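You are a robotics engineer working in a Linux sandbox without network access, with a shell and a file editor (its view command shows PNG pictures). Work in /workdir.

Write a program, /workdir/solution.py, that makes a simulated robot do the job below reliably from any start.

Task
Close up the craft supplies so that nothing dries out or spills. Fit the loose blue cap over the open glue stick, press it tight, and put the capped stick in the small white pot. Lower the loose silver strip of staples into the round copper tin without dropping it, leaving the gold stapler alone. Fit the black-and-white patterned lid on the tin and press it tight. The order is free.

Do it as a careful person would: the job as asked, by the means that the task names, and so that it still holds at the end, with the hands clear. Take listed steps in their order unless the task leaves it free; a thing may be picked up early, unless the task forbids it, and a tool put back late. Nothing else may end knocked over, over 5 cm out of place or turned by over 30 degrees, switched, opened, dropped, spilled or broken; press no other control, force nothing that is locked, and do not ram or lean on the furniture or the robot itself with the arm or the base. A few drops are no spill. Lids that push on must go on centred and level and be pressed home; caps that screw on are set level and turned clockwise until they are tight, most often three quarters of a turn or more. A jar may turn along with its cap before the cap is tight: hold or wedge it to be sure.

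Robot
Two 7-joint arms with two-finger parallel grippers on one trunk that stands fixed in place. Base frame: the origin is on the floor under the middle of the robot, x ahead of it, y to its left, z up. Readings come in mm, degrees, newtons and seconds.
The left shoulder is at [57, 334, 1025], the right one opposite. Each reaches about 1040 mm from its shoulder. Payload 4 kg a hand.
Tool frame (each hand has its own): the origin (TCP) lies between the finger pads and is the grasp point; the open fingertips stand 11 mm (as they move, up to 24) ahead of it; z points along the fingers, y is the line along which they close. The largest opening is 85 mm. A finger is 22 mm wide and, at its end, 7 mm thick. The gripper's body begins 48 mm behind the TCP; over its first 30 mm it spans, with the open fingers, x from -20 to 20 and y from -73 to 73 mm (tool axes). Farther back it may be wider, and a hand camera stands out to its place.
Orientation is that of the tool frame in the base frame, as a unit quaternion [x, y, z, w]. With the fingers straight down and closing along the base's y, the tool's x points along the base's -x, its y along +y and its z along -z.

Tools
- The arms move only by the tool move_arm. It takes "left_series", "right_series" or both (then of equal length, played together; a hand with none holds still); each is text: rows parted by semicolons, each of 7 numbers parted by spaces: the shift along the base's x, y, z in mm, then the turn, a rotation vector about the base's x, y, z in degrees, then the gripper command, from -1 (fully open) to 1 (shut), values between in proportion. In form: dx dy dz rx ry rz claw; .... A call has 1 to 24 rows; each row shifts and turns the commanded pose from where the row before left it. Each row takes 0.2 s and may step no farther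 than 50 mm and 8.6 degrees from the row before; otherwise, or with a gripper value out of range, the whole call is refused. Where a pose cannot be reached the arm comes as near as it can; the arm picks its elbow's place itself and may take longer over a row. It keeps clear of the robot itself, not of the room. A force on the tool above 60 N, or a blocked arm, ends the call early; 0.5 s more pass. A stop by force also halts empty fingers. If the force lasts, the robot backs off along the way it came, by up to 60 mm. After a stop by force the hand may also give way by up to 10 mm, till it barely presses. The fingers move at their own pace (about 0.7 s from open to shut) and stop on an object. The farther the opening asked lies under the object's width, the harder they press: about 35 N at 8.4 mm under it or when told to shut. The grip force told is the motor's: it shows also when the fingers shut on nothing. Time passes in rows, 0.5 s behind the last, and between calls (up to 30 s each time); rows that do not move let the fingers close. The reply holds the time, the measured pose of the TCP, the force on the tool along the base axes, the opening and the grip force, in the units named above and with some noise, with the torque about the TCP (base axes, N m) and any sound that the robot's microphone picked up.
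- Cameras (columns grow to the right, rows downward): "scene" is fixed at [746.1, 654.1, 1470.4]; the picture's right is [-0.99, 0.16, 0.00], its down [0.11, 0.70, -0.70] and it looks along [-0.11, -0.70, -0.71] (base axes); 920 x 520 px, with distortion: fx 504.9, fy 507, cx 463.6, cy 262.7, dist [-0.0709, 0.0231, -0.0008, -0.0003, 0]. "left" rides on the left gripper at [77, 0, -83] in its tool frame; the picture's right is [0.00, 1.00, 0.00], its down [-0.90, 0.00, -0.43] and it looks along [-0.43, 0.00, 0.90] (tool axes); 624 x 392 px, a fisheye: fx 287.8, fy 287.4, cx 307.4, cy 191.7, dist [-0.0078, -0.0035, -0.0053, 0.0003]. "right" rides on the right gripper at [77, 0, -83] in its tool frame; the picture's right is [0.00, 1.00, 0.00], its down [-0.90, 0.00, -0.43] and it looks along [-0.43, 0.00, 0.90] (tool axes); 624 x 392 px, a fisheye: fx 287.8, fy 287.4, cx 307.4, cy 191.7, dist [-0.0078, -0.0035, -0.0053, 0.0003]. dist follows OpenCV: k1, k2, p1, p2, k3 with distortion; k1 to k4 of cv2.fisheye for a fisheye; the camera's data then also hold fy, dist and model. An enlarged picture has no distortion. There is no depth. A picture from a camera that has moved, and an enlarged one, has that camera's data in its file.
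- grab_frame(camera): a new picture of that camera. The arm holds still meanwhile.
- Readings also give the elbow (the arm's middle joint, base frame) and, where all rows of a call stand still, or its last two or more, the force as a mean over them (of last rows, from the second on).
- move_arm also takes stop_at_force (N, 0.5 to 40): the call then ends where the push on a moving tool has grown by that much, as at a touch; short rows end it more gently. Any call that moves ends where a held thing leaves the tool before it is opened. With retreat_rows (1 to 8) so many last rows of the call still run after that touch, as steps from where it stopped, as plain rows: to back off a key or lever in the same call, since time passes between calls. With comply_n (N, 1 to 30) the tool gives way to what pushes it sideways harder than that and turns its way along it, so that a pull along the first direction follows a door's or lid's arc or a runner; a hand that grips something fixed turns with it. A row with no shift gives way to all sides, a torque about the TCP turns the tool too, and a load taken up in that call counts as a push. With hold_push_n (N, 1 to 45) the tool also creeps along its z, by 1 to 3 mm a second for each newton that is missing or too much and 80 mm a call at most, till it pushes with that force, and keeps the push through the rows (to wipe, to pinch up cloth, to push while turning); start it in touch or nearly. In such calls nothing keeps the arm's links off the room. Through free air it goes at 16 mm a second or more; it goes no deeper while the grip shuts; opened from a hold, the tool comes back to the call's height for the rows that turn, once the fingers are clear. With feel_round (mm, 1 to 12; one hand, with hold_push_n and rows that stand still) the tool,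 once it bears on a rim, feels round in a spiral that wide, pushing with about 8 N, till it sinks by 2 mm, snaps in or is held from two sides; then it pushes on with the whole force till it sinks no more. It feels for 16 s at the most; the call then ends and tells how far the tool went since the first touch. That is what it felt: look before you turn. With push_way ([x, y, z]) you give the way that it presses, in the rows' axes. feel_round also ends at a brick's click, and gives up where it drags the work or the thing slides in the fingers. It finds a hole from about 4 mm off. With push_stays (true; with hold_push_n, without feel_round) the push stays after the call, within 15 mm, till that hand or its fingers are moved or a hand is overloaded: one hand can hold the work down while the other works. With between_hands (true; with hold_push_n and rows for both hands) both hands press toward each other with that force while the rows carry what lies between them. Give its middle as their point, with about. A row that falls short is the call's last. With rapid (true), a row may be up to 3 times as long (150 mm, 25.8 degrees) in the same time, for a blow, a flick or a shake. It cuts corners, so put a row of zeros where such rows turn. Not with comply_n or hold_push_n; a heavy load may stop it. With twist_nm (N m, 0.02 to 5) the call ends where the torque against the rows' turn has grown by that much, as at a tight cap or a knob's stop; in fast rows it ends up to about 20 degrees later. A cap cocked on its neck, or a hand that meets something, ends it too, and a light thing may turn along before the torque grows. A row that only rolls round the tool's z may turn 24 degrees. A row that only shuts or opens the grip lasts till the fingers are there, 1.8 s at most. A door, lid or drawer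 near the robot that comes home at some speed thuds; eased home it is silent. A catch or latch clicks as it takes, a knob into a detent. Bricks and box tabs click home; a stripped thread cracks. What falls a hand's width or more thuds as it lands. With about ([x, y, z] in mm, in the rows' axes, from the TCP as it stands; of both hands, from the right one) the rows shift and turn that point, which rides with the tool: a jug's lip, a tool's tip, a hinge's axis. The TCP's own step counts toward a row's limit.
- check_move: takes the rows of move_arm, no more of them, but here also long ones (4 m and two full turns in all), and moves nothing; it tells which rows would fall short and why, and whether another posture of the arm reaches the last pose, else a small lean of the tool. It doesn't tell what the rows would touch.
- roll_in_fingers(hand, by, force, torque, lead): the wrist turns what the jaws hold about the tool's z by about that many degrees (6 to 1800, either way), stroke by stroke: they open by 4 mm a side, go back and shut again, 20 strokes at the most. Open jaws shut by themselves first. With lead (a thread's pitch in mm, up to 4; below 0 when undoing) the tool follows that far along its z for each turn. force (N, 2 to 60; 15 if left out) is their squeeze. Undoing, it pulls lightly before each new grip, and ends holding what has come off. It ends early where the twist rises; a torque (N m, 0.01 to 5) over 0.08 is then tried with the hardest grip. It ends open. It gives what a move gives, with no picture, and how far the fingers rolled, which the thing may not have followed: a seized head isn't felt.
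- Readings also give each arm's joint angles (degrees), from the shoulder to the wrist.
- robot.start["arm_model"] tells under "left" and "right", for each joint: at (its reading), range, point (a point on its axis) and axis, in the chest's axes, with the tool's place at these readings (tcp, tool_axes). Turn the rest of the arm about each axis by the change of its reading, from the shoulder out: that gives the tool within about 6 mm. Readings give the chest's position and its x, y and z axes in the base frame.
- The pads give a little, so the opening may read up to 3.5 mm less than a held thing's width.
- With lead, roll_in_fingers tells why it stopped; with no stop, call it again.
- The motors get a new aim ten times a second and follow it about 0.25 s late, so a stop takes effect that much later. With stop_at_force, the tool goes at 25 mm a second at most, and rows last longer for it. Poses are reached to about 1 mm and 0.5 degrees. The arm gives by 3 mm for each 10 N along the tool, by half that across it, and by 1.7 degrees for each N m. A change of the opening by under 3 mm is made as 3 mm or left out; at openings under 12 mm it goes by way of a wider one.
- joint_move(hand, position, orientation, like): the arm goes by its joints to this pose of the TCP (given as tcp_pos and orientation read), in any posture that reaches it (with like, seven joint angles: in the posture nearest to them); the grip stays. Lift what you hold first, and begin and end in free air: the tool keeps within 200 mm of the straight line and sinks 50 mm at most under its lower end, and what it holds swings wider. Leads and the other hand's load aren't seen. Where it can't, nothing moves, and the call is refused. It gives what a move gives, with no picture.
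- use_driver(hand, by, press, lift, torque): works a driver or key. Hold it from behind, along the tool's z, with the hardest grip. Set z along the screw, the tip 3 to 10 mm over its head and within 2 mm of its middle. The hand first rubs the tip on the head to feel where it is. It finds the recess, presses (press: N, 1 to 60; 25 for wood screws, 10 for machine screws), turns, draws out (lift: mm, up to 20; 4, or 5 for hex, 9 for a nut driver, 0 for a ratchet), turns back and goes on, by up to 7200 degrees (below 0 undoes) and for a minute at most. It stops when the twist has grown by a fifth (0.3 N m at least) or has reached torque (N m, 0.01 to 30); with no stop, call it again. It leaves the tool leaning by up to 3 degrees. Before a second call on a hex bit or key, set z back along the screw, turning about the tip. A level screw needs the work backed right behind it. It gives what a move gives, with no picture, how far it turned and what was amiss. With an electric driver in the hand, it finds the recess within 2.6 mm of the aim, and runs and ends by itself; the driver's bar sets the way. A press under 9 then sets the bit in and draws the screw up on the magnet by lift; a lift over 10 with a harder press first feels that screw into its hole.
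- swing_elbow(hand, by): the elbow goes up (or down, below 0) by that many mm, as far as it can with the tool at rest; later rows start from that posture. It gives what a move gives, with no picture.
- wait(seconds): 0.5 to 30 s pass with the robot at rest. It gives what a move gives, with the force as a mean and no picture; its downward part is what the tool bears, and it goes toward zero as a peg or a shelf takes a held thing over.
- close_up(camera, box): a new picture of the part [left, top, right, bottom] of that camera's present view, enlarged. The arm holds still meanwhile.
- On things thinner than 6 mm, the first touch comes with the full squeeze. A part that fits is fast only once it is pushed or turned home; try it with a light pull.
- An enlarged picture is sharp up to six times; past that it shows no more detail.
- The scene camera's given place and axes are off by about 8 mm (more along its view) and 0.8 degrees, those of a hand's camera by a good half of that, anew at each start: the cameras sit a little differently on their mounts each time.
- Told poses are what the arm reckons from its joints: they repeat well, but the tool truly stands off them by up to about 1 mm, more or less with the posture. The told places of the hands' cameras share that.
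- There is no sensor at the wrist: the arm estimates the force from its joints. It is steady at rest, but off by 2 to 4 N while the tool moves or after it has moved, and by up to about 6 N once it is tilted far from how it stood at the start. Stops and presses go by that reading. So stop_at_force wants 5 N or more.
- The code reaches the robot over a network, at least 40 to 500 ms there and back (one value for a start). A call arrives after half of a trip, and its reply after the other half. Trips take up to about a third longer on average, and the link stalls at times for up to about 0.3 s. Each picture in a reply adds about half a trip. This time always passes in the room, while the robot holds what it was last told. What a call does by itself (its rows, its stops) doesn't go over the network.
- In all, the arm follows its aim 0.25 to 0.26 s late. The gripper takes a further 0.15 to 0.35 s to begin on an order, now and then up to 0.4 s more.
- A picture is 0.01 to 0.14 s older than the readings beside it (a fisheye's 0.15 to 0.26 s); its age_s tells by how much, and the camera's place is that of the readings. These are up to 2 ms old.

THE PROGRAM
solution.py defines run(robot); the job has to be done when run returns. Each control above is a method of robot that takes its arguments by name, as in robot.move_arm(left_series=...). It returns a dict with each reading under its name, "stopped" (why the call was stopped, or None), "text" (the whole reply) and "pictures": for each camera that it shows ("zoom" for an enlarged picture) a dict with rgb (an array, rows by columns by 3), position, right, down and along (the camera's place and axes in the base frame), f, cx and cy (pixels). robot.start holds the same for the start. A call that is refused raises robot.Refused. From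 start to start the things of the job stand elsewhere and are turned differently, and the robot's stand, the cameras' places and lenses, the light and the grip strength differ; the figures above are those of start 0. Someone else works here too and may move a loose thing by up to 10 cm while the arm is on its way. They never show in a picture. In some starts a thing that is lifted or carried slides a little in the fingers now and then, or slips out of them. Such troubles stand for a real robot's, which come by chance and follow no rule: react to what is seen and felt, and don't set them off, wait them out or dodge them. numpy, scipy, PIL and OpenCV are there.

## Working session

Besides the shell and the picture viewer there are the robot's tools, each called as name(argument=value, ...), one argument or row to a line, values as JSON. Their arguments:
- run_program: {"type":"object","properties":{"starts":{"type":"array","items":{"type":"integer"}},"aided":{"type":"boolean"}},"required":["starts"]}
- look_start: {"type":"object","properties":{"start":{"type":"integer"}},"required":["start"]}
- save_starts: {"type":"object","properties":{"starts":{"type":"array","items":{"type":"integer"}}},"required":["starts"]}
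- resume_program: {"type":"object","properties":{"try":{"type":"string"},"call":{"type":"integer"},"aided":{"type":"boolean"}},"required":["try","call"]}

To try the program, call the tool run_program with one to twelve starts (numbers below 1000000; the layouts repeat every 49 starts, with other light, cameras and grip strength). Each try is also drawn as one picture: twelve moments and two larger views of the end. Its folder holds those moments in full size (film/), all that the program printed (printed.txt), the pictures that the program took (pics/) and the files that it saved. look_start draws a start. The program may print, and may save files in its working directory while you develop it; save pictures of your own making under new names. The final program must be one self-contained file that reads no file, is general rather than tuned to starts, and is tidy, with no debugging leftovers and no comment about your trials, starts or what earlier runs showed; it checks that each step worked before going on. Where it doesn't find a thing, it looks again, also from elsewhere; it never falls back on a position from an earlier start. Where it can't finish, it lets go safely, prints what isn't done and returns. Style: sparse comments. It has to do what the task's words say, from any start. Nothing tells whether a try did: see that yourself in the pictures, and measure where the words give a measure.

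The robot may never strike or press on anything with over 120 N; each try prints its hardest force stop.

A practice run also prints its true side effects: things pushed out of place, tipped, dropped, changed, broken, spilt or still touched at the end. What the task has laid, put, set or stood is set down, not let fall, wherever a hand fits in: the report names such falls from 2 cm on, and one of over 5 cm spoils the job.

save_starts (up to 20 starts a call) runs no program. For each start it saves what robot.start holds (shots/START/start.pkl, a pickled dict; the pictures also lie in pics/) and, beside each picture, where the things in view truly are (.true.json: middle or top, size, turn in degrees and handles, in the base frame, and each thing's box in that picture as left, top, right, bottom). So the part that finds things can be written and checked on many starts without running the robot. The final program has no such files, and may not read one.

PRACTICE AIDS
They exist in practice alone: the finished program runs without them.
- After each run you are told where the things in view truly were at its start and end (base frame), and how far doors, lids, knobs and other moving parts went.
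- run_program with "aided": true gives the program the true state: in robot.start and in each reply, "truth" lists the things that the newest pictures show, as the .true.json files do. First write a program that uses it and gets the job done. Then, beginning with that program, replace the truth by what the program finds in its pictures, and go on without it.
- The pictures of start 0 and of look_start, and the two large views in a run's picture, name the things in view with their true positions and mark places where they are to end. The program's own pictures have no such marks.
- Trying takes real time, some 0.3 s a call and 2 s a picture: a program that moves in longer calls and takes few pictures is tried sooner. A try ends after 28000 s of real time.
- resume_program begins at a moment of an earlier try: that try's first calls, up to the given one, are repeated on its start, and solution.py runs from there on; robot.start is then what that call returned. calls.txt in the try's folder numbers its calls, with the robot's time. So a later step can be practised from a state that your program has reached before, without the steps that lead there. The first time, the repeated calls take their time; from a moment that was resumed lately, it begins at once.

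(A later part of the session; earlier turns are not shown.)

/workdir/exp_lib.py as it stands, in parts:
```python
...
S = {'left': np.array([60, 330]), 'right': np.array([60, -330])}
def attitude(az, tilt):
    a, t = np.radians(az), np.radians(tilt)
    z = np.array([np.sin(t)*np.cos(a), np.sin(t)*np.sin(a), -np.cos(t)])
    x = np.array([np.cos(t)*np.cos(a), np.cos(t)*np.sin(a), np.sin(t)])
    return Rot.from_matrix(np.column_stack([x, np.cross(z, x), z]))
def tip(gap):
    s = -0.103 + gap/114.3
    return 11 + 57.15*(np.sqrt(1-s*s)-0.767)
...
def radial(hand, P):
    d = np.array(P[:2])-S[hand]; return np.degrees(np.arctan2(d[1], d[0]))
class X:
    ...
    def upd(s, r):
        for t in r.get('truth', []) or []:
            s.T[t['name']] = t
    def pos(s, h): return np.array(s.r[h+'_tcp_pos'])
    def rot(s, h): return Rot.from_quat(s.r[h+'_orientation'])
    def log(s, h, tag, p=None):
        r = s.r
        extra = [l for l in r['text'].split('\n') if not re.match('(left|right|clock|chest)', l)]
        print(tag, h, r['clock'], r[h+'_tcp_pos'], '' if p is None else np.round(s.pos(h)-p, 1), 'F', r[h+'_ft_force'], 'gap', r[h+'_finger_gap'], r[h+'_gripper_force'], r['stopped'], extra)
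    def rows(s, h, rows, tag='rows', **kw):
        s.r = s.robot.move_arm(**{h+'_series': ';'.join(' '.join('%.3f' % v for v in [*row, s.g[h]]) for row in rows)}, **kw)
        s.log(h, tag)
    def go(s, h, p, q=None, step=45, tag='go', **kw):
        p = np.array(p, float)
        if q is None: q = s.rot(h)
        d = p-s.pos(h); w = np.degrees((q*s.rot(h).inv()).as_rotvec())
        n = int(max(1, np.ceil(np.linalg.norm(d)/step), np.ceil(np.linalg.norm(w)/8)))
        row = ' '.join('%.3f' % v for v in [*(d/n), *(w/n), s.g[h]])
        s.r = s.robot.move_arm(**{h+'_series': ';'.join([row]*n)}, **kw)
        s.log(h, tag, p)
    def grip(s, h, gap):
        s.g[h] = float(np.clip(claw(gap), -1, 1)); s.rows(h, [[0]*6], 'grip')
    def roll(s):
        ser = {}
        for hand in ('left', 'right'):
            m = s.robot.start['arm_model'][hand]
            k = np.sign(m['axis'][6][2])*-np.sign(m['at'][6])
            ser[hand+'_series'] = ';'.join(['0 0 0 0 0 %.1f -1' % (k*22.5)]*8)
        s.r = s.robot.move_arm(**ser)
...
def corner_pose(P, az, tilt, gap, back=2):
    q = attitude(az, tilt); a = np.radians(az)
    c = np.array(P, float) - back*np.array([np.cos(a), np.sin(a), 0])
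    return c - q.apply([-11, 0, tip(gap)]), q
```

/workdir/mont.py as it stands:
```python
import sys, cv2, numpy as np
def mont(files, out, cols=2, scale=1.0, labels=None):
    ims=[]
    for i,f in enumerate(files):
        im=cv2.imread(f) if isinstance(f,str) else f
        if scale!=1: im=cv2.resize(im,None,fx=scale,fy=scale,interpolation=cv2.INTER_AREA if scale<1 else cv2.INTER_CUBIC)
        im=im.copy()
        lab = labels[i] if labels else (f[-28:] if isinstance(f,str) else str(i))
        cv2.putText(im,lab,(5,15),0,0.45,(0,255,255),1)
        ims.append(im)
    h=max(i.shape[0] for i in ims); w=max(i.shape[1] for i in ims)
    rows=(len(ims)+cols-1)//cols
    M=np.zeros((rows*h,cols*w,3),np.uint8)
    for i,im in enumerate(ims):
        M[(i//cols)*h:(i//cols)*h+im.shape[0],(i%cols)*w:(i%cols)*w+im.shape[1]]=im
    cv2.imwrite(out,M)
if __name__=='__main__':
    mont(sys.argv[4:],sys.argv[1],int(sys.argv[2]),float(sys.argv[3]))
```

View /workdir/tmp/m.png

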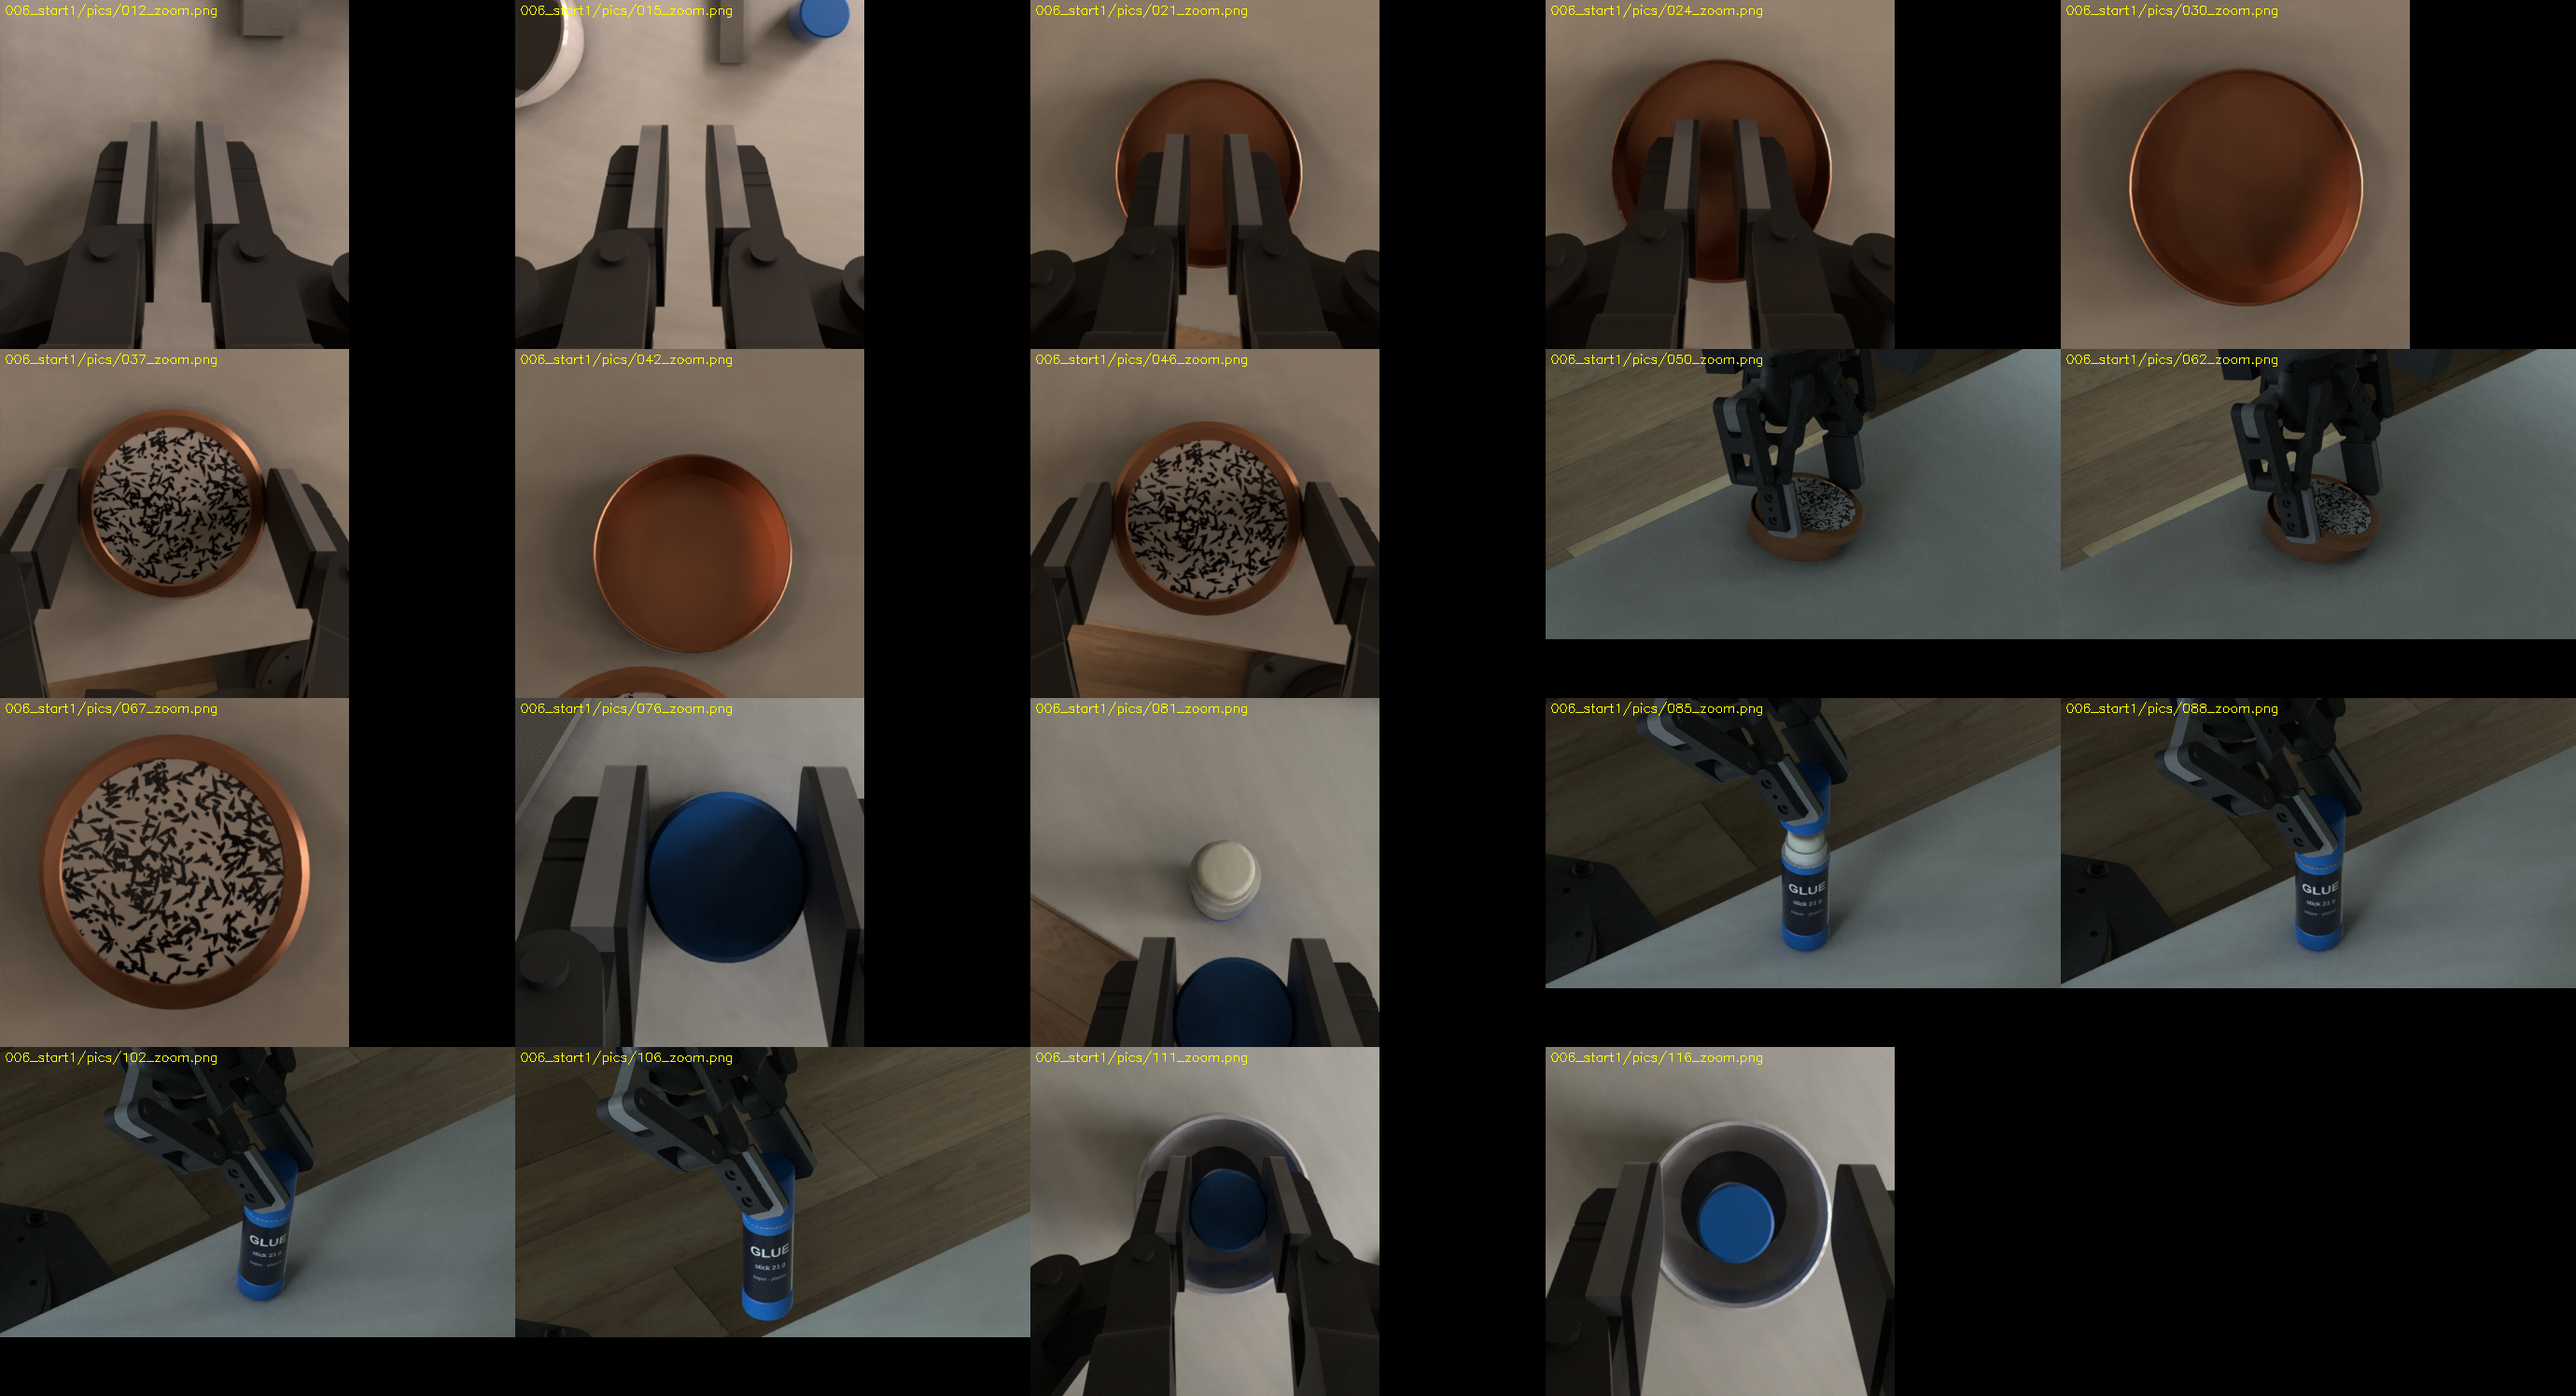

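```bash
cd /workdir; cat exp_lib.py > solution.py; cat >> solution.py <<'E'
def run(robot):
    import sys
    sys.stdout = open('log.txt', 'w')
    x = X(robot); x.roll(); up = np.array([0, 0, 1.])
    x.go('right', [450, -400, 1050], attitude(0, 20))
    h = 'left'
    x.go(h, [700, 330, 860], attitude(0, 25))
    def show(tag):
        print(tag, x.r['clock'], x.r[h+'_tcp_pos'], x.r[h+'_orientation'], x.r[h+'_ft_force'])
    for i in range(4):
        x.r = robot.wait(seconds=0.5); show('wait')
    def mv(d, n=1, z=0, tag=''):
        x.r = robot.move_arm(left_series=';'.join(['%.3f %.3f %.3f 0 0 0 -1' % tuple(d)]*n+['0 0 0 0 0 0 -1']*z)); show('mv %s x%d z%d' % (d, n, z))
    for i in range(4): mv((0, 0, 0))
    for i in range(6): mv((0.3, 0, 0))
    for i in range(6): mv((0, 0, -1))
    for i in range(4): mv((0, 0, -1), 5)
    for i in range(4): mv((0, 0, 1), 5, 3)
    for i in range(3):
        mv((-25, 0, 10), 3); x.r = robot.wait(seconds=0.5); show('wait'); mv((25, 0, -10), 3); x.r = robot.wait(seconds=0.5); show('wait')
    for gap, tilts in ((0, (0, 15, 30, 45)), (26, (0, 30)), (68, (0, 15, 30)), (85, (0,))):
        x.grip(h, gap)
        for tilt in tilts:
            p, q = corner_pose([720, 330, 750], 0, tilt, gap, 0)
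            x.go(h, p+up*12, q, tag='-')
            x.go(h, p-up*8, q, step=2, stop_at_force=5, tag='-')
            c = x.pos(h)+x.rot(h).apply([-11, 0, tip(gap)]); c2 = x.pos(h)+x.rot(h).apply([11, 0, tip(gap)])
            print('TOUCH gap', gap, x.r[h+'_finger_gap'], 'tilt', tilt, 'corner z %.2f %.2f' % (c[2], c2[2]), x.r[h+'_ft_force'])
            x.rows(h, [[0, 0, -3, 0, 0, 0], [0]*6, [0]*6], '-')
            c = x.pos(h)+x.rot(h).apply([-11, 0, tip(gap)])
            print('   more: corner z %.2f' % c[2], x.r[h+'_ft_force'])
            x.rows(h, [[0, 0, 20, 0, 0, 0]], '-')
    sys.stdout.flush()
E
```

```text
(no output)
```

run_program(
  starts=[1],
  aided=true,
)

```text
start 1: the program ran to its end; ended at 127 s after 87 calls; force stops 0; side effects: none; picture: runs/007_start1/film.png
truly, at the start (base frame, mm): glue stick middle [646.0, 12.0, 790.0], turned 63.0 degrees; white cup top [813.0, -38.0, 754.0], turned -168.0 degrees; staple strip middle [741.0, -105.0, 753.0], turned -17.0 degrees; copper tin top [660.0, 434.0, 751.0], turned 140.0 degrees; round copper tin middle [660.0, 434.0, 758.0], turned 140.0 degrees; patterned tin lid middle [660.0, 224.0, 754.0], turned -90.0 degrees; glue cap middle [780.0, -190.0, 764.0], turned -90.0 degrees
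truly, at the end (base frame, mm): glue stick middle [646.0, 12.0, 790.0], turned 63.0 degrees; white cup top [813.0, -38.0, 754.0], turned -168.0 degrees; staple strip middle [741.0, -105.0, 753.0], turned -17.0 degrees; copper tin top [660.0, 434.0, 751.0], turned 140.0 degrees; round copper tin middle [660.0, 434.0, 758.0], turned 140.0 degrees; patterned tin lid middle [660.0, 224.0, 754.0], turned -90.0 degrees; pen cap middle [899.0, 440.0, 756.0], turned -88.0 degrees; black journal pen middle [897.0, 494.0, 755.0], turned -88.0 degrees; curl of backing paper middle [966.0, 162.0, 753.0], its own corners [[995.0, 172.0, 750.0], [947.0, 135.0, 750.0], [947.0, 135.0, 756.0], [995.0, 172.0, 756.0]], 77% lying open; meadow sticker photo middle [966.0, 523.0, 751.0], turned -90.0 degrees; wide lime tape roll middle [1081.0, 391.0, 766.0], turned 67.0 degrees; beach sticker photo middle [966.0, 607.0, 751.0], turned -90.0 degrees; bead page marker middle [992.0, 79.0, 755.0], turned to 0.4 degrees (shut -100.0, open 100.0); floral washi strip middle [1042.0, 520.0, 751.0], turned -89.0 degrees; bead page marker middle [993.0, 62.0, 755.0], turned to 0.4 degrees (shut -100.0, open 100.0); small white pot middle [813.0, -38.0, 785.0], turned -168.0 degrees
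truly, parts that move: bead page marker turns from -100 (shut) to 100 (open) degrees: 0.4 at the start, 0.4 to 0.4 on the way, 0.4 at the end; bead page marker turns from -100 (shut) to 100 (open) degrees: 0.4 at the start, 0.4 to 0.4 on the way, 0.4 at the end
```

```bash
cd /workdir; grep -v "^- \|^grip" $(ls -d runs/* | tail -1)/log.txt | cut -c1-150
```

```text
go right 5.3 [449.4, -400.1, 1049.4] [-0.6 -0.1 -0.6] F [1.4, -1.1, -1.6] gap 85.1 0.1 None []
go left 7.6 [700.1, 330.4, 860.5] [0.1 0.4 0.5] F [-0.8, 0.4, 0.5] gap 85.1 0.1 None []
wait 8.8 [699.9, 330.1, 860.4] [0.976, 0.0, 0.216, 0.002] [-0.3, 1.2, 1.7]
wait 9.9 [699.9, 330.1, 860.3] [0.976, 0.0, 0.216, 0.002] [-0.2, 1.0, 1.6]
wait 11.1 [699.9, 330.1, 860.3] [0.976, 0.0, 0.216, 0.002] [-0.2, 0.9, 1.5]
wait 12.4 [699.9, 330.2, 860.3] [0.976, 0.0, 0.216, 0.002] [-0.2, 1.2, 1.5]
mv (0, 0, 0) x1 z0 13.3 [699.9, 330.1, 860.3] [0.976, 0.0, 0.216, 0.002] [-0.1, 1.1, 1.6]
mv (0, 0, 0) x1 z0 14.1 [699.9, 330.2, 860.3] [0.976, 0.0, 0.216, 0.002] [-0.1, 1.0, 1.6]
mv (0, 0, 0) x1 z0 15.0 [699.9, 330.1, 860.3] [0.976, 0.0, 0.216, 0.002] [-0.1, 0.9, 1.5]
mv (0, 0, 0) x1 z0 15.8 [699.9, 330.1, 860.3] [0.976, 0.0, 0.216, 0.002] [-0.1, 0.9, 1.5]
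mv (0.3, 0, 0) x1 z0 16.7 [700.3, 329.8, 860.3] [0.976, 0.0, 0.216, 0.002] [0.4, 1.9, 1.4]
mv (0.3, 0, 0) x1 z0 17.6 [700.3, 329.8, 860.3] [0.976, 0.0, 0.216, 0.002] [0.5, 1.8, 1.6]
mv (0.3, 0, 0) x1 z0 18.4 [700.3, 329.8, 860.3] [0.976, 0.0, 0.216, 0.002] [0.5, 1.8, 1.6]
mv (0.3, 0, 0) x1 z0 19.3 [701.1, 330.5, 860.3] [0.976, 0.0, 0.216, 0.002] [-0.4, 1.0, 1.8]
mv (0.3, 0, 0) x1 z0 20.2 [701.8, 330.1, 860.2] [0.976, 0.0, 0.216, 0.002] [-1.2, 1.9, 0.3]
mv (0.3, 0, 0) x1 z0 21.0 [701.8, 330.1, 860.2] [0.976, 0.0, 0.216, 0.002] [-1.2, 2.0, 0.3]
mv (0, 0, -1) x1 z0 21.9 [701.8, 330.0, 859.2] [0.976, 0.0, 0.216, 0.002] [-1.3, 2.5, 1.3]
mv (0, 0, -1) x1 z0 22.7 [701.8, 330.2, 858.1] [0.976, 0.0, 0.216, 0.002] [-1.1, 1.7, 1.5]
mv (0, 0, -1) x1 z0 23.6 [701.8, 330.1, 856.9] [0.976, 0.0, 0.216, 0.002] [1.0, 0.1, 1.6]
mv (0, 0, -1) x1 z0 24.5 [701.7, 330.3, 856.1] [0.976, 0.0, 0.216, 0.002] [0.5, 1.5, 1.6]
mv (0, 0, -1) x1 z0 25.4 [701.5, 330.1, 854.8] [0.976, 0.0, 0.216, 0.002] [-1.1, 2.1, 0.0]
mv (0, 0, -1) x1 z0 26.2 [701.6, 330.1, 853.8] [0.976, 0.0, 0.216, 0.002] [-0.4, 1.5, 0.0]
mv (0, 0, -1) x5 z0 27.9 [701.7, 329.8, 848.9] [0.976, 0.0, 0.216, 0.002] [-0.6, 2.2, 0.6]
mv (0, 0, -1) x5 z0 29.6 [702.0, 329.8, 843.9] [0.976, 0.0, 0.216, 0.002] [-1.3, 1.4, 0.3]
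mv (0, 0, -1) x5 z0 31.2 [702.1, 330.2, 839.0] [0.976, 0.0, 0.216, 0.002] [0.6, 2.3, 0.6]
mv (0, 0, -1) x5 z0 32.9 [702.0, 330.1, 834.1] [0.976, 0.0, 0.216, 0.002] [-0.2, 1.0, -0.3]
mv (0, 0, 1) x5 z3 35.1 [701.9, 330.4, 839.1] [0.976, 0.0, 0.216, 0.002] [0.3, 0.1, 0.8]
mv (0, 0, 1) x5 z3 37.4 [701.7, 330.0, 843.6] [0.976, 0.0, 0.216, 0.002] [0.2, -1.0, 0.0]
mv (0, 0, 1) x5 z3 39.6 [701.9, 330.0, 849.0] [0.976, 0.0, 0.216, 0.002] [1.0, 0.2, -0.7]
mv (0, 0, 1) x5 z3 41.9 [701.4, 330.2, 854.1] [0.976, 0.0, 0.216, 0.002] [-0.5, 1.0, 0.9]
mv (-25, 0, 10) x3 z0 43.1 [626.3, 330.0, 883.9] [0.976, -0.001, 0.218, 0.003] [0.9, 0.4, 1.9]
wait 44.3 [626.5, 330.1, 883.6] [0.976, 0.0, 0.216, 0.002] [0.7, 0.0, 1.4]
mv (25, 0, -10) x3 z0 45.5 [701.9, 330.1, 853.8] [0.977, 0.0, 0.215, 0.001] [-1.4, 0.2, 1.1]
wait 46.7 [701.7, 329.9, 854.3] [0.976, 0.0, 0.216, 0.002] [-0.8, 0.7, 1.0]
mv (-25, 0, 10) x3 z0 48.0 [626.6, 330.5, 884.7] [0.976, 0.0, 0.218, 0.002] [0.8, 0.6, 1.5]
wait 49.1 [626.6, 330.4, 883.6] [0.976, 0.0, 0.216, 0.002] [1.3, 0.2, 0.2]
mv (25, 0, -10) x3 z0 50.4 [701.9, 330.3, 853.5] [0.977, 0.0, 0.215, 0.002] [-1.6, 1.0, 0.2]
wait 51.5 [701.5, 330.4, 854.3] [0.976, 0.0, 0.216, 0.002] [-0.5, 0.1, 1.4]
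mv (-25, 0, 10) x3 z0 52.8 [625.5, 330.1, 883.7] [0.976, 0.0, 0.217, 0.002] [0.2, -0.2, -1.0]
wait 53.9 [626.4, 330.1, 883.1] [0.976, 0.0, 0.216, 0.002] [0.4, 0.0, -0.9]
mv (25, 0, -10) x3 z0 55.2 [702.3, 330.1, 853.4] [0.977, -0.001, 0.215, 0.002] [-1.4, -0.3, -0.8]
wait 56.4 [701.9, 329.8, 854.1] [0.976, 0.0, 0.216, 0.002] [-0.8, -0.5, -0.1]
TOUCH gap 0 0.0 tilt 0 corner z 749.51 749.47 [-0.3, -0.1, 1.2]
   more: corner z 749.49 [-1.5, 0.0, 5.0]
TOUCH gap 0 0.0 tilt 15 corner z 749.55 755.27 [-0.3, 0.5, 1.3]
   more: corner z 749.55 [-0.6, 1.2, 4.8]
TOUCH gap 0 0.0 tilt 30 corner z 749.61 760.61 [0.4, -0.6, 1.4]
   more: corner z 749.61 [-0.7, -0.9, 5.2]
TOUCH gap 0 0.0 tilt 45 corner z 749.67 765.28 [1.6, 1.1, 0.6]
   more: corner z 749.61 [0.3, 1.0, 3.8]
TOUCH gap 26 25.9 tilt 0 corner z 749.71 749.75 [-0.7, 0.5, 1.2]
   more: corner z 749.58 [-1.6, 0.5, 4.5]
TOUCH gap 26 25.9 tilt 30 corner z 749.72 760.69 [0.3, 1.8, 0.7]
   more: corner z 749.73 [-1.2, 0.4, 4.3]
TOUCH gap 68 68.4 tilt 0 corner z 749.51 749.64 [1.5, 1.1, 2.2]
   more: corner z 749.39 [0.3, 1.0, 5.4]
TOUCH gap 68 68.4 tilt 15 corner z 749.40 755.12 [-0.3, 0.8, 1.6]
   more: corner z 749.19 [-1.2, 0.5, 4.8]
TOUCH gap 68 68.4 tilt 30 corner z 749.45 760.42 [-0.5, 0.5, 1.1]
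   more: corner z 749.24 [-1.8, 0.2, 5.8]
TOUCH gap 85 85.1 tilt 0 corner z 749.67 749.63 [-1.8, 0.5, 1.3]
   more: corner z 749.55 [-3.1, 0.6, 5.3]
```

```bash
cd /workdir; cat exp_lib.py > solution.py; cat >> solution.py <<'E'
def run(robot):
    import sys, pickle
    sys.stdout = open('log.txt', 'w')
    x = X(robot); up = np.array([0, 0, 1.])
    data = []
    def both(pl, ql, pr, qr):
        ser = {}; n = 1; D = {}
        for h, p, q in (('left', pl, ql), ('right', pr, qr)):
            d = np.array(p)-x.pos(h); w = np.degrees((q*x.rot(h).inv()).as_rotvec()); D[h] = d, w
            n = int(max(n, np.ceil(np.linalg.norm(d)/45), np.ceil(np.linalg.norm(w)/8)))
        for h in D: ser[h+'_series'] = ';'.join([' '.join('%.3f' % v for v in [*(D[h][0]/n), *(D[h][1]/n), -1])]*n+['0 0 0 0 0 0 -1']*2)
        x.r = robot.move_arm(**ser); x.log('left', 'both', pl); x.log('right', 'both', pr)
    def snap(h, tag, box):
        r = robot.close_up(camera=h, box=[int(v) for v in box]); x.upd(r)
        data.append(dict(tag=tag, hand=h, pic=r['pictures']['zoom'], truth=r.get('truth'), tcp=x.pos(h), q=x.rot(h).as_quat(), box=box))
    def look(h, tag, P, rad):
        x.r = robot.wait(seconds=0.5)
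        v = x.rot(h).inv().apply(np.array(P)-x.pos(h))-[77, 0, -83]
        a, b, c = v[1], v@[-0.903, 0, -0.431], v@[-0.431, 0, 0.903]
        k = 287.8*np.arctan2(np.hypot(a, b), c)/np.hypot(a, b)
        u, w = 307.4+a*k, 191.7+b*k; half = 287.8*rad/np.linalg.norm(v)
        snap(h, tag, [max(0, u-half), max(0, w-half), min(624, u+half), min(392, w+half)])
    D = Rot.from_quat([0, 1, 0, 0])
    both([480, 300, 1080], D, [480, -300, 1080], D)
    x.roll()
    q = attitude(0, 30)
    both([595, 490, 1070], q, [595, -30, 1070], q)
    snap('left', 'survey', [147, 2, 467, 322]); snap('right', 'survey', [147, 2, 467, 322])
    both([595, 230, 1070], q, [595, -290, 1070], q)
    snap('left', 'survey', [147, 2, 467, 322]); snap('right', 'survey', [147, 2, 467, 322])
    print(list(x.T))
    T = {k: np.array(v.get('centre', v.get('top')), float) for k, v in x.T.items()}
    def need(h, P, lo):
        for t in range(lo, 60, 5):
            q = attitude(radial(h, P), t)
            if np.linalg.norm(np.array(P)-q.apply([0, 0, 309])-[*S[h], 1025]) < 690: break
        return t
    def hover(h, P, z, lo, daz=0, dt=0, back=0):
        P = np.array([P[0], P[1], z]); t = need(h, P, lo); az = radial(h, P)
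        P[:2] -= back*np.array([np.cos(np.radians(az)), np.sin(np.radians(az))])
        if np.linalg.norm(P[:2]-x.pos(h)[:2]) > 45:
            x.go(h, [*x.pos(h)[:2], max(900, x.pos(h)[2])]); x.go(h, [*P[:2], max(900, z)], attitude(az+daz, t+dt))
        x.go(h, P, attitude(az+daz, t+dt))
    both([595, 230, 1000], q, [450, -420, 1050], attitude(0, 20))
    h = 'left'; P = T['patterned tin lid']
    for daz, dt, z in ((0, 0, 880), (-50, 0, 880), (50, 0, 880), (0, 20, 880), (0, 0, 835)):
        hover(h, P, z, 25, daz, dt); look(h, 'lid', [*P[:2], 759], 55)
    P = T['round copper tin']; hover(h, P, 835, 25); look(h, 'tin', [*P[:2], 766], 55)
    x.go(h, x.pos(h)+up*100)
    both([450, 420, 1050], attitude(0, 20), [595, -250, 1000], q)
    h = 'right'; P = T['glue cap']
    for daz, dt, z in ((0, 0, 880), (-40, 5, 880), (40, 5, 880), (0, 15, 880), (0, 0, 840)):
        hover(h, P, z, 30, daz, dt); look(h, 'cap', [*P[:2], 770], 35)
    P = T['glue stick']
    hover(h, P, 890, 30); look(h, 'stick', [*P[:2], 815], 40)
    hover(h, P, 880, 30, back=44); look(h, 'stick', [*P[:2], 815], 40)
    hover(h, P, 880, 30, back=90); look(h, 'stick', [*P[:2], 800], 50)
    P = T.get('small white pot', T.get('white cup')); hover(h, P, 930, 30); look(h, 'pot', [*P[:2], 810], 60)
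    P = T['staple strip']
    if P[1] > 60:
        x.go(h, x.pos(h)+up*60); both([595, 230, 1000], q, [450, -420, 1050], attitude(0, 20)); h = 'left'
    hover(h, P, 860, 25); look(h, 'staples', [*P[:2], 756], 50)
    pickle.dump(data, open('data.pkl', 'wb'))
    sys.stdout.flush()
E
```

```text
(no output)
```

run_program(
  starts=[0,3,7,14,29,48],
  aided=true,
)

```text
start 0: the program ran to its end; ended at 85 s after 73 calls; force stops 0; side effects: none; picture: runs/008_start0/film.png
truly, at the start (base frame, mm): glue stick middle [807.0, 57.0, 790.0], turned 172.0 degrees; white cup top [822.0, 153.0, 754.0], turned 167.0 degrees; staple strip middle [784.0, -3.0, 753.0], turned 85.0 degrees; copper tin top [907.0, 279.0, 751.0], turned 64.0 degrees; round copper tin middle [907.0, 279.0, 758.0], turned 64.0 degrees; patterned tin lid middle [710.0, 261.0, 754.0], turned -90.0 degrees
truly, at the end (base frame, mm): glue stick middle [807.0, 57.0, 790.0], turned 172.0 degrees; white cup top [822.0, 153.0, 754.0], turned 167.0 degrees; staple strip middle [784.0, -3.0, 753.0], turned 85.0 degrees; copper tin top [907.0, 279.0, 751.0], turned 64.0 degrees; round copper tin middle [907.0, 279.0, 758.0], turned 64.0 degrees; small white pot middle [822.0, 153.0, 785.0], turned 167.0 degrees; glue cap middle [830.0, -190.0, 764.0], turned -90.0 degrees; bead page marker middle [1043.0, 62.0, 755.0], turned to 0.4 degrees (shut -100.0, open 100.0); bead page marker middle [1042.0, 79.0, 755.0], turned to 0.4 degrees (shut -100.0, open 100.0); patterned tin lid middle [710.0, 261.0, 754.0], turned -90.0 degrees; wide script tape roll middle [1025.0, -151.0, 770.0], turned -121.0 degrees; curl of backing paper middle [1016.0, 162.0, 753.0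], its own corners [[1045.0, 172.0, 750.0], [997.0, 135.0, 750.0], [997.0, 135.0, 756.0], [1045.0, 172.0, 756.0]], 77% lying open; small kraft tape roll middle [1060.0, -124.0, 756.0], turned -168.0 degrees; double-sided tape roll middle [988.0, -238.0, 754.0], turned 177.0 degrees; playground photo middle [1061.0, -208.0, 751.0], its own corners [[999.0, -181.0, 751.0], [1013.0, -256.0, 751.0], [1123.0, -235.0, 751.0], [1109.0, -160.0, 751.0]], 100% lying open; torn length of washi tape middle [1124.0, 106.0, 767.0], its own corners [[1131.0, 136.0, 755.0], [1149.0, 115.0, 755.0], [1148.0, 115.0, 778.0], [1131.0, 136.0, 778.0]], 19% lying open
truly, parts that move: bead page marker turns from -100 (shut) to 100 (open) degrees: 0.4 at the start, 0.4 to 0.4 on the way, 0.4 at the end; bead page marker turns from -100 (shut) to 100 (open) degrees: 0.4 at the start, 0.4 to 0.4 on the way, 0.4 at the end; squared page turns from 0 (shut) to 180 (open) degrees: 180 at the start, 180 to 180 on the way, 180 at the end; journal front cover turns from 0 (shut) to 180 (open) degrees: 180 at the start, 180 to 180 on the way, 180 at the end

start 3: the program ran to its end; ended at 105 s after 75 calls; force stops 0; side effects: none; picture: runs/008_start3/film.png
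truly, at the start (base frame, mm): glue stick middle [656.0, -253.0, 790.0], turned -6.0 degrees; white cup top [713.0, 56.0, 754.0], turned -6.0 degrees; staple strip middle [588.0, 182.0, 753.0], turned -39.0 degrees; copper tin top [791.0, 284.0, 751.0], turned 0.0 degrees; round copper tin middle [791.0, 284.0, 758.0], turned 0.0 degrees; glue cap middle [730.0, -140.0, 764.0], turned -90.0 degrees; small white pot middle [713.0, 56.0, 785.0], turned -6.0 degrees; patterned tin lid middle [691.0, 190.0, 754.0], turned -90.0 degrees
truly, at the end (base frame, mm): glue stick middle [656.0, -253.0, 790.0], turned -6.0 degrees; white cup top [713.0, 56.0, 754.0], turned -6.0 degrees; staple strip middle [588.0, 182.0, 753.0], turned -39.0 degrees; copper tin top [791.0, 284.0, 751.0], turned 0.0 degrees; round copper tin middle [791.0, 284.0, 758.0], turned 0.0 degrees; patterned tin lid middle [691.0, 190.0, 754.0], turned -90.0 degrees; small white pot middle [713.0, 56.0, 785.0], turned -6.0 degrees; curl of backing paper middle [916.0, 212.0, 753.0], its own corners [[945.0, 222.0, 750.0], [897.0, 185.0, 750.0], [897.0, 185.0, 756.0], [945.0, 222.0, 756.0]], 77% lying open; glue cap middle [730.0, -140.0, 764.0], turned -90.0 degrees; bead page marker middle [942.0, 129.0, 755.0], turned to 0.4 degrees (shut -100.0, open 100.0); bead page marker middle [943.0, 113.0, 755.0], turned to 0.4 degrees (shut -100.0, open 100.0); pen cap middle [849.0, 490.0, 756.0], turned -88.0 degrees; torn length of washi tape middle [1024.0, 157.0, 767.0], its own corners [[1031.0, 187.0, 755.0], [1048.0, 165.0, 755.0], [1048.0, 165.0, 778.0], [1031.0, 187.0, 778.0]], 19% lying open; vintage label tape roll middle [1026.0, 158.0, 767.0], turned -88.0 degrees; wide script tape roll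 middle [925.0, -101.0, 770.0], turned -121.0 degrees
truly, parts that move: bead page marker turns from -100 (shut) to 100 (open) degrees: 0.4 at the start, 0.4 to 0.4 on the way, 0.4 at the end; bead page marker turns from -100 (shut) to 100 (open) degrees: 0.4 at the start, 0.4 to 0.4 on the way, 0.4 at the end; squared page turns from 0 (shut) to 180 (open) degrees: 180 at the start, 180 to 180 on the way, 180 at the end; journal front cover turns from 0 (shut) to 180 (open) degrees: 180 at the start, 180 to 180 on the way, 180 at the end

start 7: the program ran to its end; ended at 82 s after 73 calls; force stops 0; side effects: none; picture: runs/008_start7/film.png
truly, at the start (base frame, mm): glue stick middle [581.0, -212.0, 790.0], turned 100.0 degrees; white cup top [774.0, -324.0, 754.0], turned -164.0 degrees; staple strip middle [610.0, -354.0, 753.0], turned -142.0 degrees; copper tin top [591.0, 189.0, 751.0], turned -116.0 degrees; round copper tin middle [591.0, 189.0, 758.0], turned -116.0 degrees; glue cap middle [730.0, -240.0, 764.0], turned -90.0 degrees; small white pot middle [774.0, -324.0, 785.0], turned -164.0 degrees; patterned tin lid middle [610.0, -31.0, 754.0], turned -90.0 degrees
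truly, at the end (base frame, mm): glue stick middle [581.0, -212.0, 790.0], turned 100.0 degrees; white cup top [774.0, -324.0, 754.0], turned -164.0 degrees; staple strip middle [610.0, -354.0, 753.0], turned -142.0 degrees; copper tin top [646.0, 109.0, 751.0], turned -116.0 degrees; round copper tin middle [646.0, 109.0, 758.0], turned -116.0 degrees; small white pot middle [774.0, -324.0, 785.0], turned -164.0 degrees; glue cap middle [730.0, -240.0, 764.0], turned -90.0 degrees; double-sided tape roll middle [888.0, -288.0, 754.0], turned 177.0 degrees; patterned tin lid middle [610.0, -31.0, 754.0], turned -90.0 degrees; wide script tape roll middle [925.0, -201.0, 770.0], turned -121.0 degrees; botanical book page middle [958.0, -278.0, 750.0], its own corners [[870.0, -241.0, 750.0], [905.0, -358.0, 750.0], [1047.0, -316.0, 750.0], [1012.0, -198.0, 750.0]], 100% lying open; playground photo middle [961.0, -258.0, 751.0], its own corners [[899.0, -231.0, 751.0], [913.0, -306.0, 751.0], [1023.0, -285.0, 751.0], [1009.0, -210.0, 751.0]], 100% lying open; poem page middle [985.0, -356.0, 751.0], its own corners [[933.0, -245.0, 751.0], [866.0, -385.0, 750.0], [1037.0, -465.0, 763.0], [1105.0, -328.0, 750.0]], 100% lying open; small kraft tape roll middle [960.0, -174.0, 756.0], turned -168.0 degrees; navy tape roll middle [1015.0, -244.0, 757.0], turned -74.0 degrees; charcoal tape roll middle [1032.0, -292.0, 761.0], turned -27.0 degrees
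truly, parts that move: bead page marker turns from -100 (shut) to 100 (open) degrees: 0.4 at the start, 0.4 to 0.4 on the way, 0.4 at the end; bead page marker turns from -100 (shut) to 100 (open) degrees: 0.4 at the start, 0.4 to 0.4 on the way, 0.4 at the end; bead page marker turns from -100 (shut) to 100 (open) degrees: 0.4 at the start, 0.4 to 0.4 on the way, 0.4 at the end

start 14: the program ran to its end; ended at 111 s after 73 calls; force stops 0; side effects: none; picture: runs/008_start14/film.png
truly, at the start (base frame, mm): glue stick middle [817.0, -414.0, 790.0], turned -105.0 degrees; white cup top [835.0, -44.0, 754.0], turned 63.0 degrees; staple strip middle [754.0, -276.0, 753.0], turned -174.0 degrees; copper tin top [779.0, 220.0, 751.0], turned -93.0 degrees; round copper tin middle [779.0, 220.0, 758.0], turned -93.0 degrees; patterned tin lid middle [660.0, 11.0, 754.0], turned -90.0 degrees
truly, at the end (base frame, mm): glue stick middle [817.0, -414.0, 790.0], turned -105.0 degrees; white cup top [835.0, -44.0, 754.0], turned 63.0 degrees; staple strip middle [754.0, -276.0, 753.0], turned -174.0 degrees; copper tin top [779.0, 220.0, 751.0], turned -93.0 degrees; round copper tin middle [779.0, 220.0, 758.0], turned -93.0 degrees; glue cap middle [780.0, -240.0, 764.0], turned -90.0 degrees; double-sided tape roll middle [938.0, -288.0, 754.0], turned 177.0 degrees; wide script tape roll middle [975.0, -201.0, 770.0], turned -121.0 degrees; small white pot middle [835.0, -44.0, 785.0], turned 63.0 degrees; botanical book page middle [1008.0, -278.0, 750.0], its own corners [[920.0, -241.0, 750.0], [955.0, -358.0, 750.0], [1097.0, -316.0, 750.0], [1062.0, -198.0, 750.0]], 100% lying open; playground photo middle [1011.0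, -258.0, 751.0], its own corners [[949.0, -231.0, 751.0], [963.0, -306.0, 751.0], [1073.0, -285.0, 751.0], [1059.0, -210.0, 751.0]], 100% lying open; small kraft tape roll middle [1010.0, -174.0, 756.0], turned -168.0 degrees; poem page middle [1035.0, -356.0, 751.0], its own corners [[983.0, -245.0, 751.0], [916.0, -385.0, 750.0], [1087.0, -465.0, 763.0], [1155.0, -328.0, 750.0]], 100% lying open; patterned tin lid middle [660.0, 11.0, 754.0], turned -90.0 degrees; navy tape roll middle [1065.0, -244.0, 757.0], turned -74.0 degrees; charcoal tape roll middle [1082.0, -292.0, 761.0], turned -27.0 degrees
truly, parts that move: bead page marker turns from -100 (shut) to 100 (open) degrees: 0.4 at the start, 0.4 to 0.4 on the way, 0.4 at the end; bead page marker turns from -100 (shut) to 100 (open) degrees: 0.4 at the start, 0.4 to 0.4 on the way, 0.4 at the end

start 29: the program ran to its end; ended at 104 s after 73 calls; force stops 0; side effects: none; picture: runs/008_start29/film.png
truly, at the start (base frame, mm): glue stick middle [871.0, -336.0, 790.0], turned -161.0 degrees; white cup top [878.0, 126.0, 754.0], turned 103.0 degrees; staple strip middle [880.0, -180.0, 753.0], turned -78.0 degrees; copper tin top [745.0, 152.0, 751.0], turned -123.0 degrees; round copper tin middle [745.0, 152.0, 758.0], turned -123.0 degrees; blind vane middle [286.0, -800.0, 1511.0], turned to 10.7 degrees (shut -70.0, open 55.0)
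truly, at the end (base frame, mm): glue stick middle [871.0, -336.0, 790.0], turned -161.0 degrees; white cup top [878.0, 126.0, 754.0], turned 103.0 degrees; staple strip middle [880.0, -180.0, 753.0], turned -78.0 degrees; copper tin top [745.0, 152.0, 751.0], turned -123.0 degrees; round copper tin middle [745.0, 152.0, 758.0], turned -123.0 degrees; glue cap middle [830.0, -190.0, 764.0], turned -90.0 degrees; double-sided tape roll middle [988.0, -238.0, 754.0], turned 177.0 degrees; wide script tape roll middle [1025.0, -151.0, 770.0], turned -121.0 degrees; playground photo middle [1061.0, -208.0, 751.0], its own corners [[999.0, -181.0, 751.0], [1013.0, -256.0, 751.0], [1123.0, -235.0, 751.0], [1109.0, -160.0, 751.0]], 100% lying open; botanical book page middle [1058.0, -228.0, 750.0], its own corners [[970.0, -191.0, 750.0], [1005.0, -308.0, 750.0], [1147.0, -266.0, 750.0], [1112.0, -148.0, 750.0]], 100% lying open; small kraft tape roll middle [1060.0, -124.0, 756.0], turned -168.0 degrees; navy tape roll middle [1115.0, -194.0, 757.0], turned -74.0 degrees; poem page middle [1085.0, -306.0, 751.0], its own corners [[1033.0, -195.0, 751.0], [966.0, -335.0, 750.0], [1137.0, -415.0, 763.0], [1205.0, -278.0, 750.0]], 100% lying open; black tape roll middle [1119.0, -118.0, 756.0], turned 145.0 degrees; charcoal tape roll middle [1132.0, -242.0, 761.0], turned -27.0 degrees; peach paper sheet middle [1134.0, -258.0, 750.0], its own corners [[1035.0, -209.0, 750.0], [1064.0, -343.0, 750.0], [1233.0, -306.0, 750.0], [1204.0, -173.0, 750.0]], 100% lying open
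truly, parts that move: blind vane turns from -70 (shut) to 55 (open) degrees: 10.7 at the start, 10.7 to 10.7 on the way, 10.7 at the end; bead page marker turns from -100 (shut) to 100 (open) degrees: 0.4 at the start, 0.4 to 0.4 on the way, 0.4 at the end; bead page marker turns from -100 (shut) to 100 (open) degrees: 0.4 at the start, 0.4 to 0.4 on the way, 0.4 at the end; squared page turns from 0 (shut) to 180 (open) degrees: 180 at the start, 180 to 180 on the way, 180 at the end; journal front cover turns from 0 (shut) to 180 (open) degrees: 180 at the start, 180 to 180 on the way, 180 at the end; checked page turns from 0 (shut) to 180 (open) degrees: -0 at the start, -0 to -0 on the way, -0 at the end; tea-stained page turns from 0 (shut) to 180 (open) degrees: -0 at the start, -0 to -0 on the way, -0 at the end

start 48: the program ran to its end; ended at 99 s after 73 calls; force stops 0; side effects: none; picture: runs/008_start48/film.png
truly, at the start (base frame, mm): glue stick middle [719.0, -376.0, 790.0], turned 144.0 degrees; white cup top [894.0, -78.0, 754.0], turned -29.0 degrees; staple strip middle [901.0, -165.0, 753.0], turned 28.0 degrees; copper tin top [795.0, 216.0, 751.0], turned 27.0 degrees; round copper tin middle [795.0, 216.0, 758.0], turned 27.0 degrees; patterned tin lid middle [710.0, -2.0, 754.0], turned -90.0 degrees
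truly, at the end (base frame, mm): glue stick middle [719.0, -376.0, 790.0], turned 144.0 degrees; white cup top [894.0, -78.0, 754.0], turned -29.0 degrees; staple strip middle [901.0, -165.0, 753.0], turned 28.0 degrees; copper tin top [795.0, 216.0, 751.0], turned 27.0 degrees; round copper tin middle [795.0, 216.0, 758.0], turned 27.0 degrees; small white pot middle [894.0, -78.0, 785.0], turned -29.0 degrees; glue cap middle [830.0, -240.0, 764.0], turned -90.0 degrees; wide script tape roll middle [1025.0, -201.0, 770.0], turned -121.0 degrees; double-sided tape roll middle [988.0, -288.0, 754.0], turned 177.0 degrees; small kraft tape roll middle [1060.0, -174.0, 756.0], turned -168.0 degrees; playground photo middle [1061.0, -258.0, 751.0], its own corners [[999.0, -231.0, 751.0], [1013.0, -306.0, 751.0], [1123.0, -285.0, 751.0], [1109.0, -210.0, 751.0]], 100% lying open; botanical book page middle [1058.0, -278.0, 750.0], its own corners [[970.0, -241.0, 750.0], [1005.0, -358.0, 750.0], [1147.0, -316.0, 750.0], [1112.0, -198.0, 750.0]], 100% lying open; black tape roll middle [1119.0, -168.0, 756.0], turned 145.0 degrees; navy tape roll middle [1115.0, -244.0, 757.0], turned -74.0 degrees; bead page marker middle [1043.0, 12.0, 755.0], turned to 0.4 degrees (shut -100.0, open 100.0); bead page marker middle [1042.0, 29.0, 755.0], turned to 0.4 degrees (shut -100.0, open 100.0)
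truly, parts that move: bead page marker turns from -100 (shut) to 100 (open) degrees: 0.4 at the start, 0.4 to 0.4 on the way, 0.4 at the end; bead page marker turns from -100 (shut) to 100 (open) degrees: 0.4 at the start, 0.4 to 0.4 on the way, 0.4 at the end; squared page turns from 0 (shut) to 180 (open) degrees: 180 at the start, 180 to 180 on the way, 180 at the end; journal front cover turns from 0 (shut) to 180 (open) degrees: 180 at the start, 180 to 180 on the way, 180 at the end; checked page turns from 0 (shut) to 180 (open) degrees: -0 at the start, -0 to -0 on the way, -0 at the end
```

```bash
cd /workdir; grep -h "" runs/008_*/log.txt | awk '{print}' | python3 -c "
import sys,re
for l in sys.stdin:
    m=re.search(r'\] \[\s*(\S+)\s+(\S+)\s+(\S+?)\s*\] F',l)
    if m and max(abs(float(v)) for v in m.groups())>3 or 'None []' not in l and not l.startswith('['): print(l[:200].rstrip())
"; python3 - <<'E'
import pickle,cv2
from mont import mont
ims=[];labs=[]
for s in (0,7,14,29):
    d=pickle.load(open(f'runs/008_start{s}/data.pkl','rb'))
    sv=[e for e in d if e['tag']=='survey']
    for i in (0,2,1,3): ims.append(sv[i]['pic']['rgb'][...,::-1]); labs.append(str(s))
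print(sv[0]['pic']['f'],sv[0]['pic']['cx'],sv[0]['pic']['cy'],sv[0]['pic']['rgb'].shape)
mont(ims,'tmp/m.png',4,0.7,labs)
E
```

```text
go right 83.3 [785.0, -2.2, 864.1] [1.  0.8 4.1] F [-0.9, -0.3, 0.1] gap 85.1 0.3 None []
go right 101.6 [881.8, -179.5, 864.1] [1.8 0.5 4.1] F [0.1, 0.4, 0.0] gap 85.2 0.4 None []
go right 96.5 [902.4, -165.1, 864.6] [ 1.4 -0.1  4.6] F [2.6, -0.1, -0.2] gap 85.3 0.0 None []
407.0 312.8 384.0 (624, 624, 3)
```

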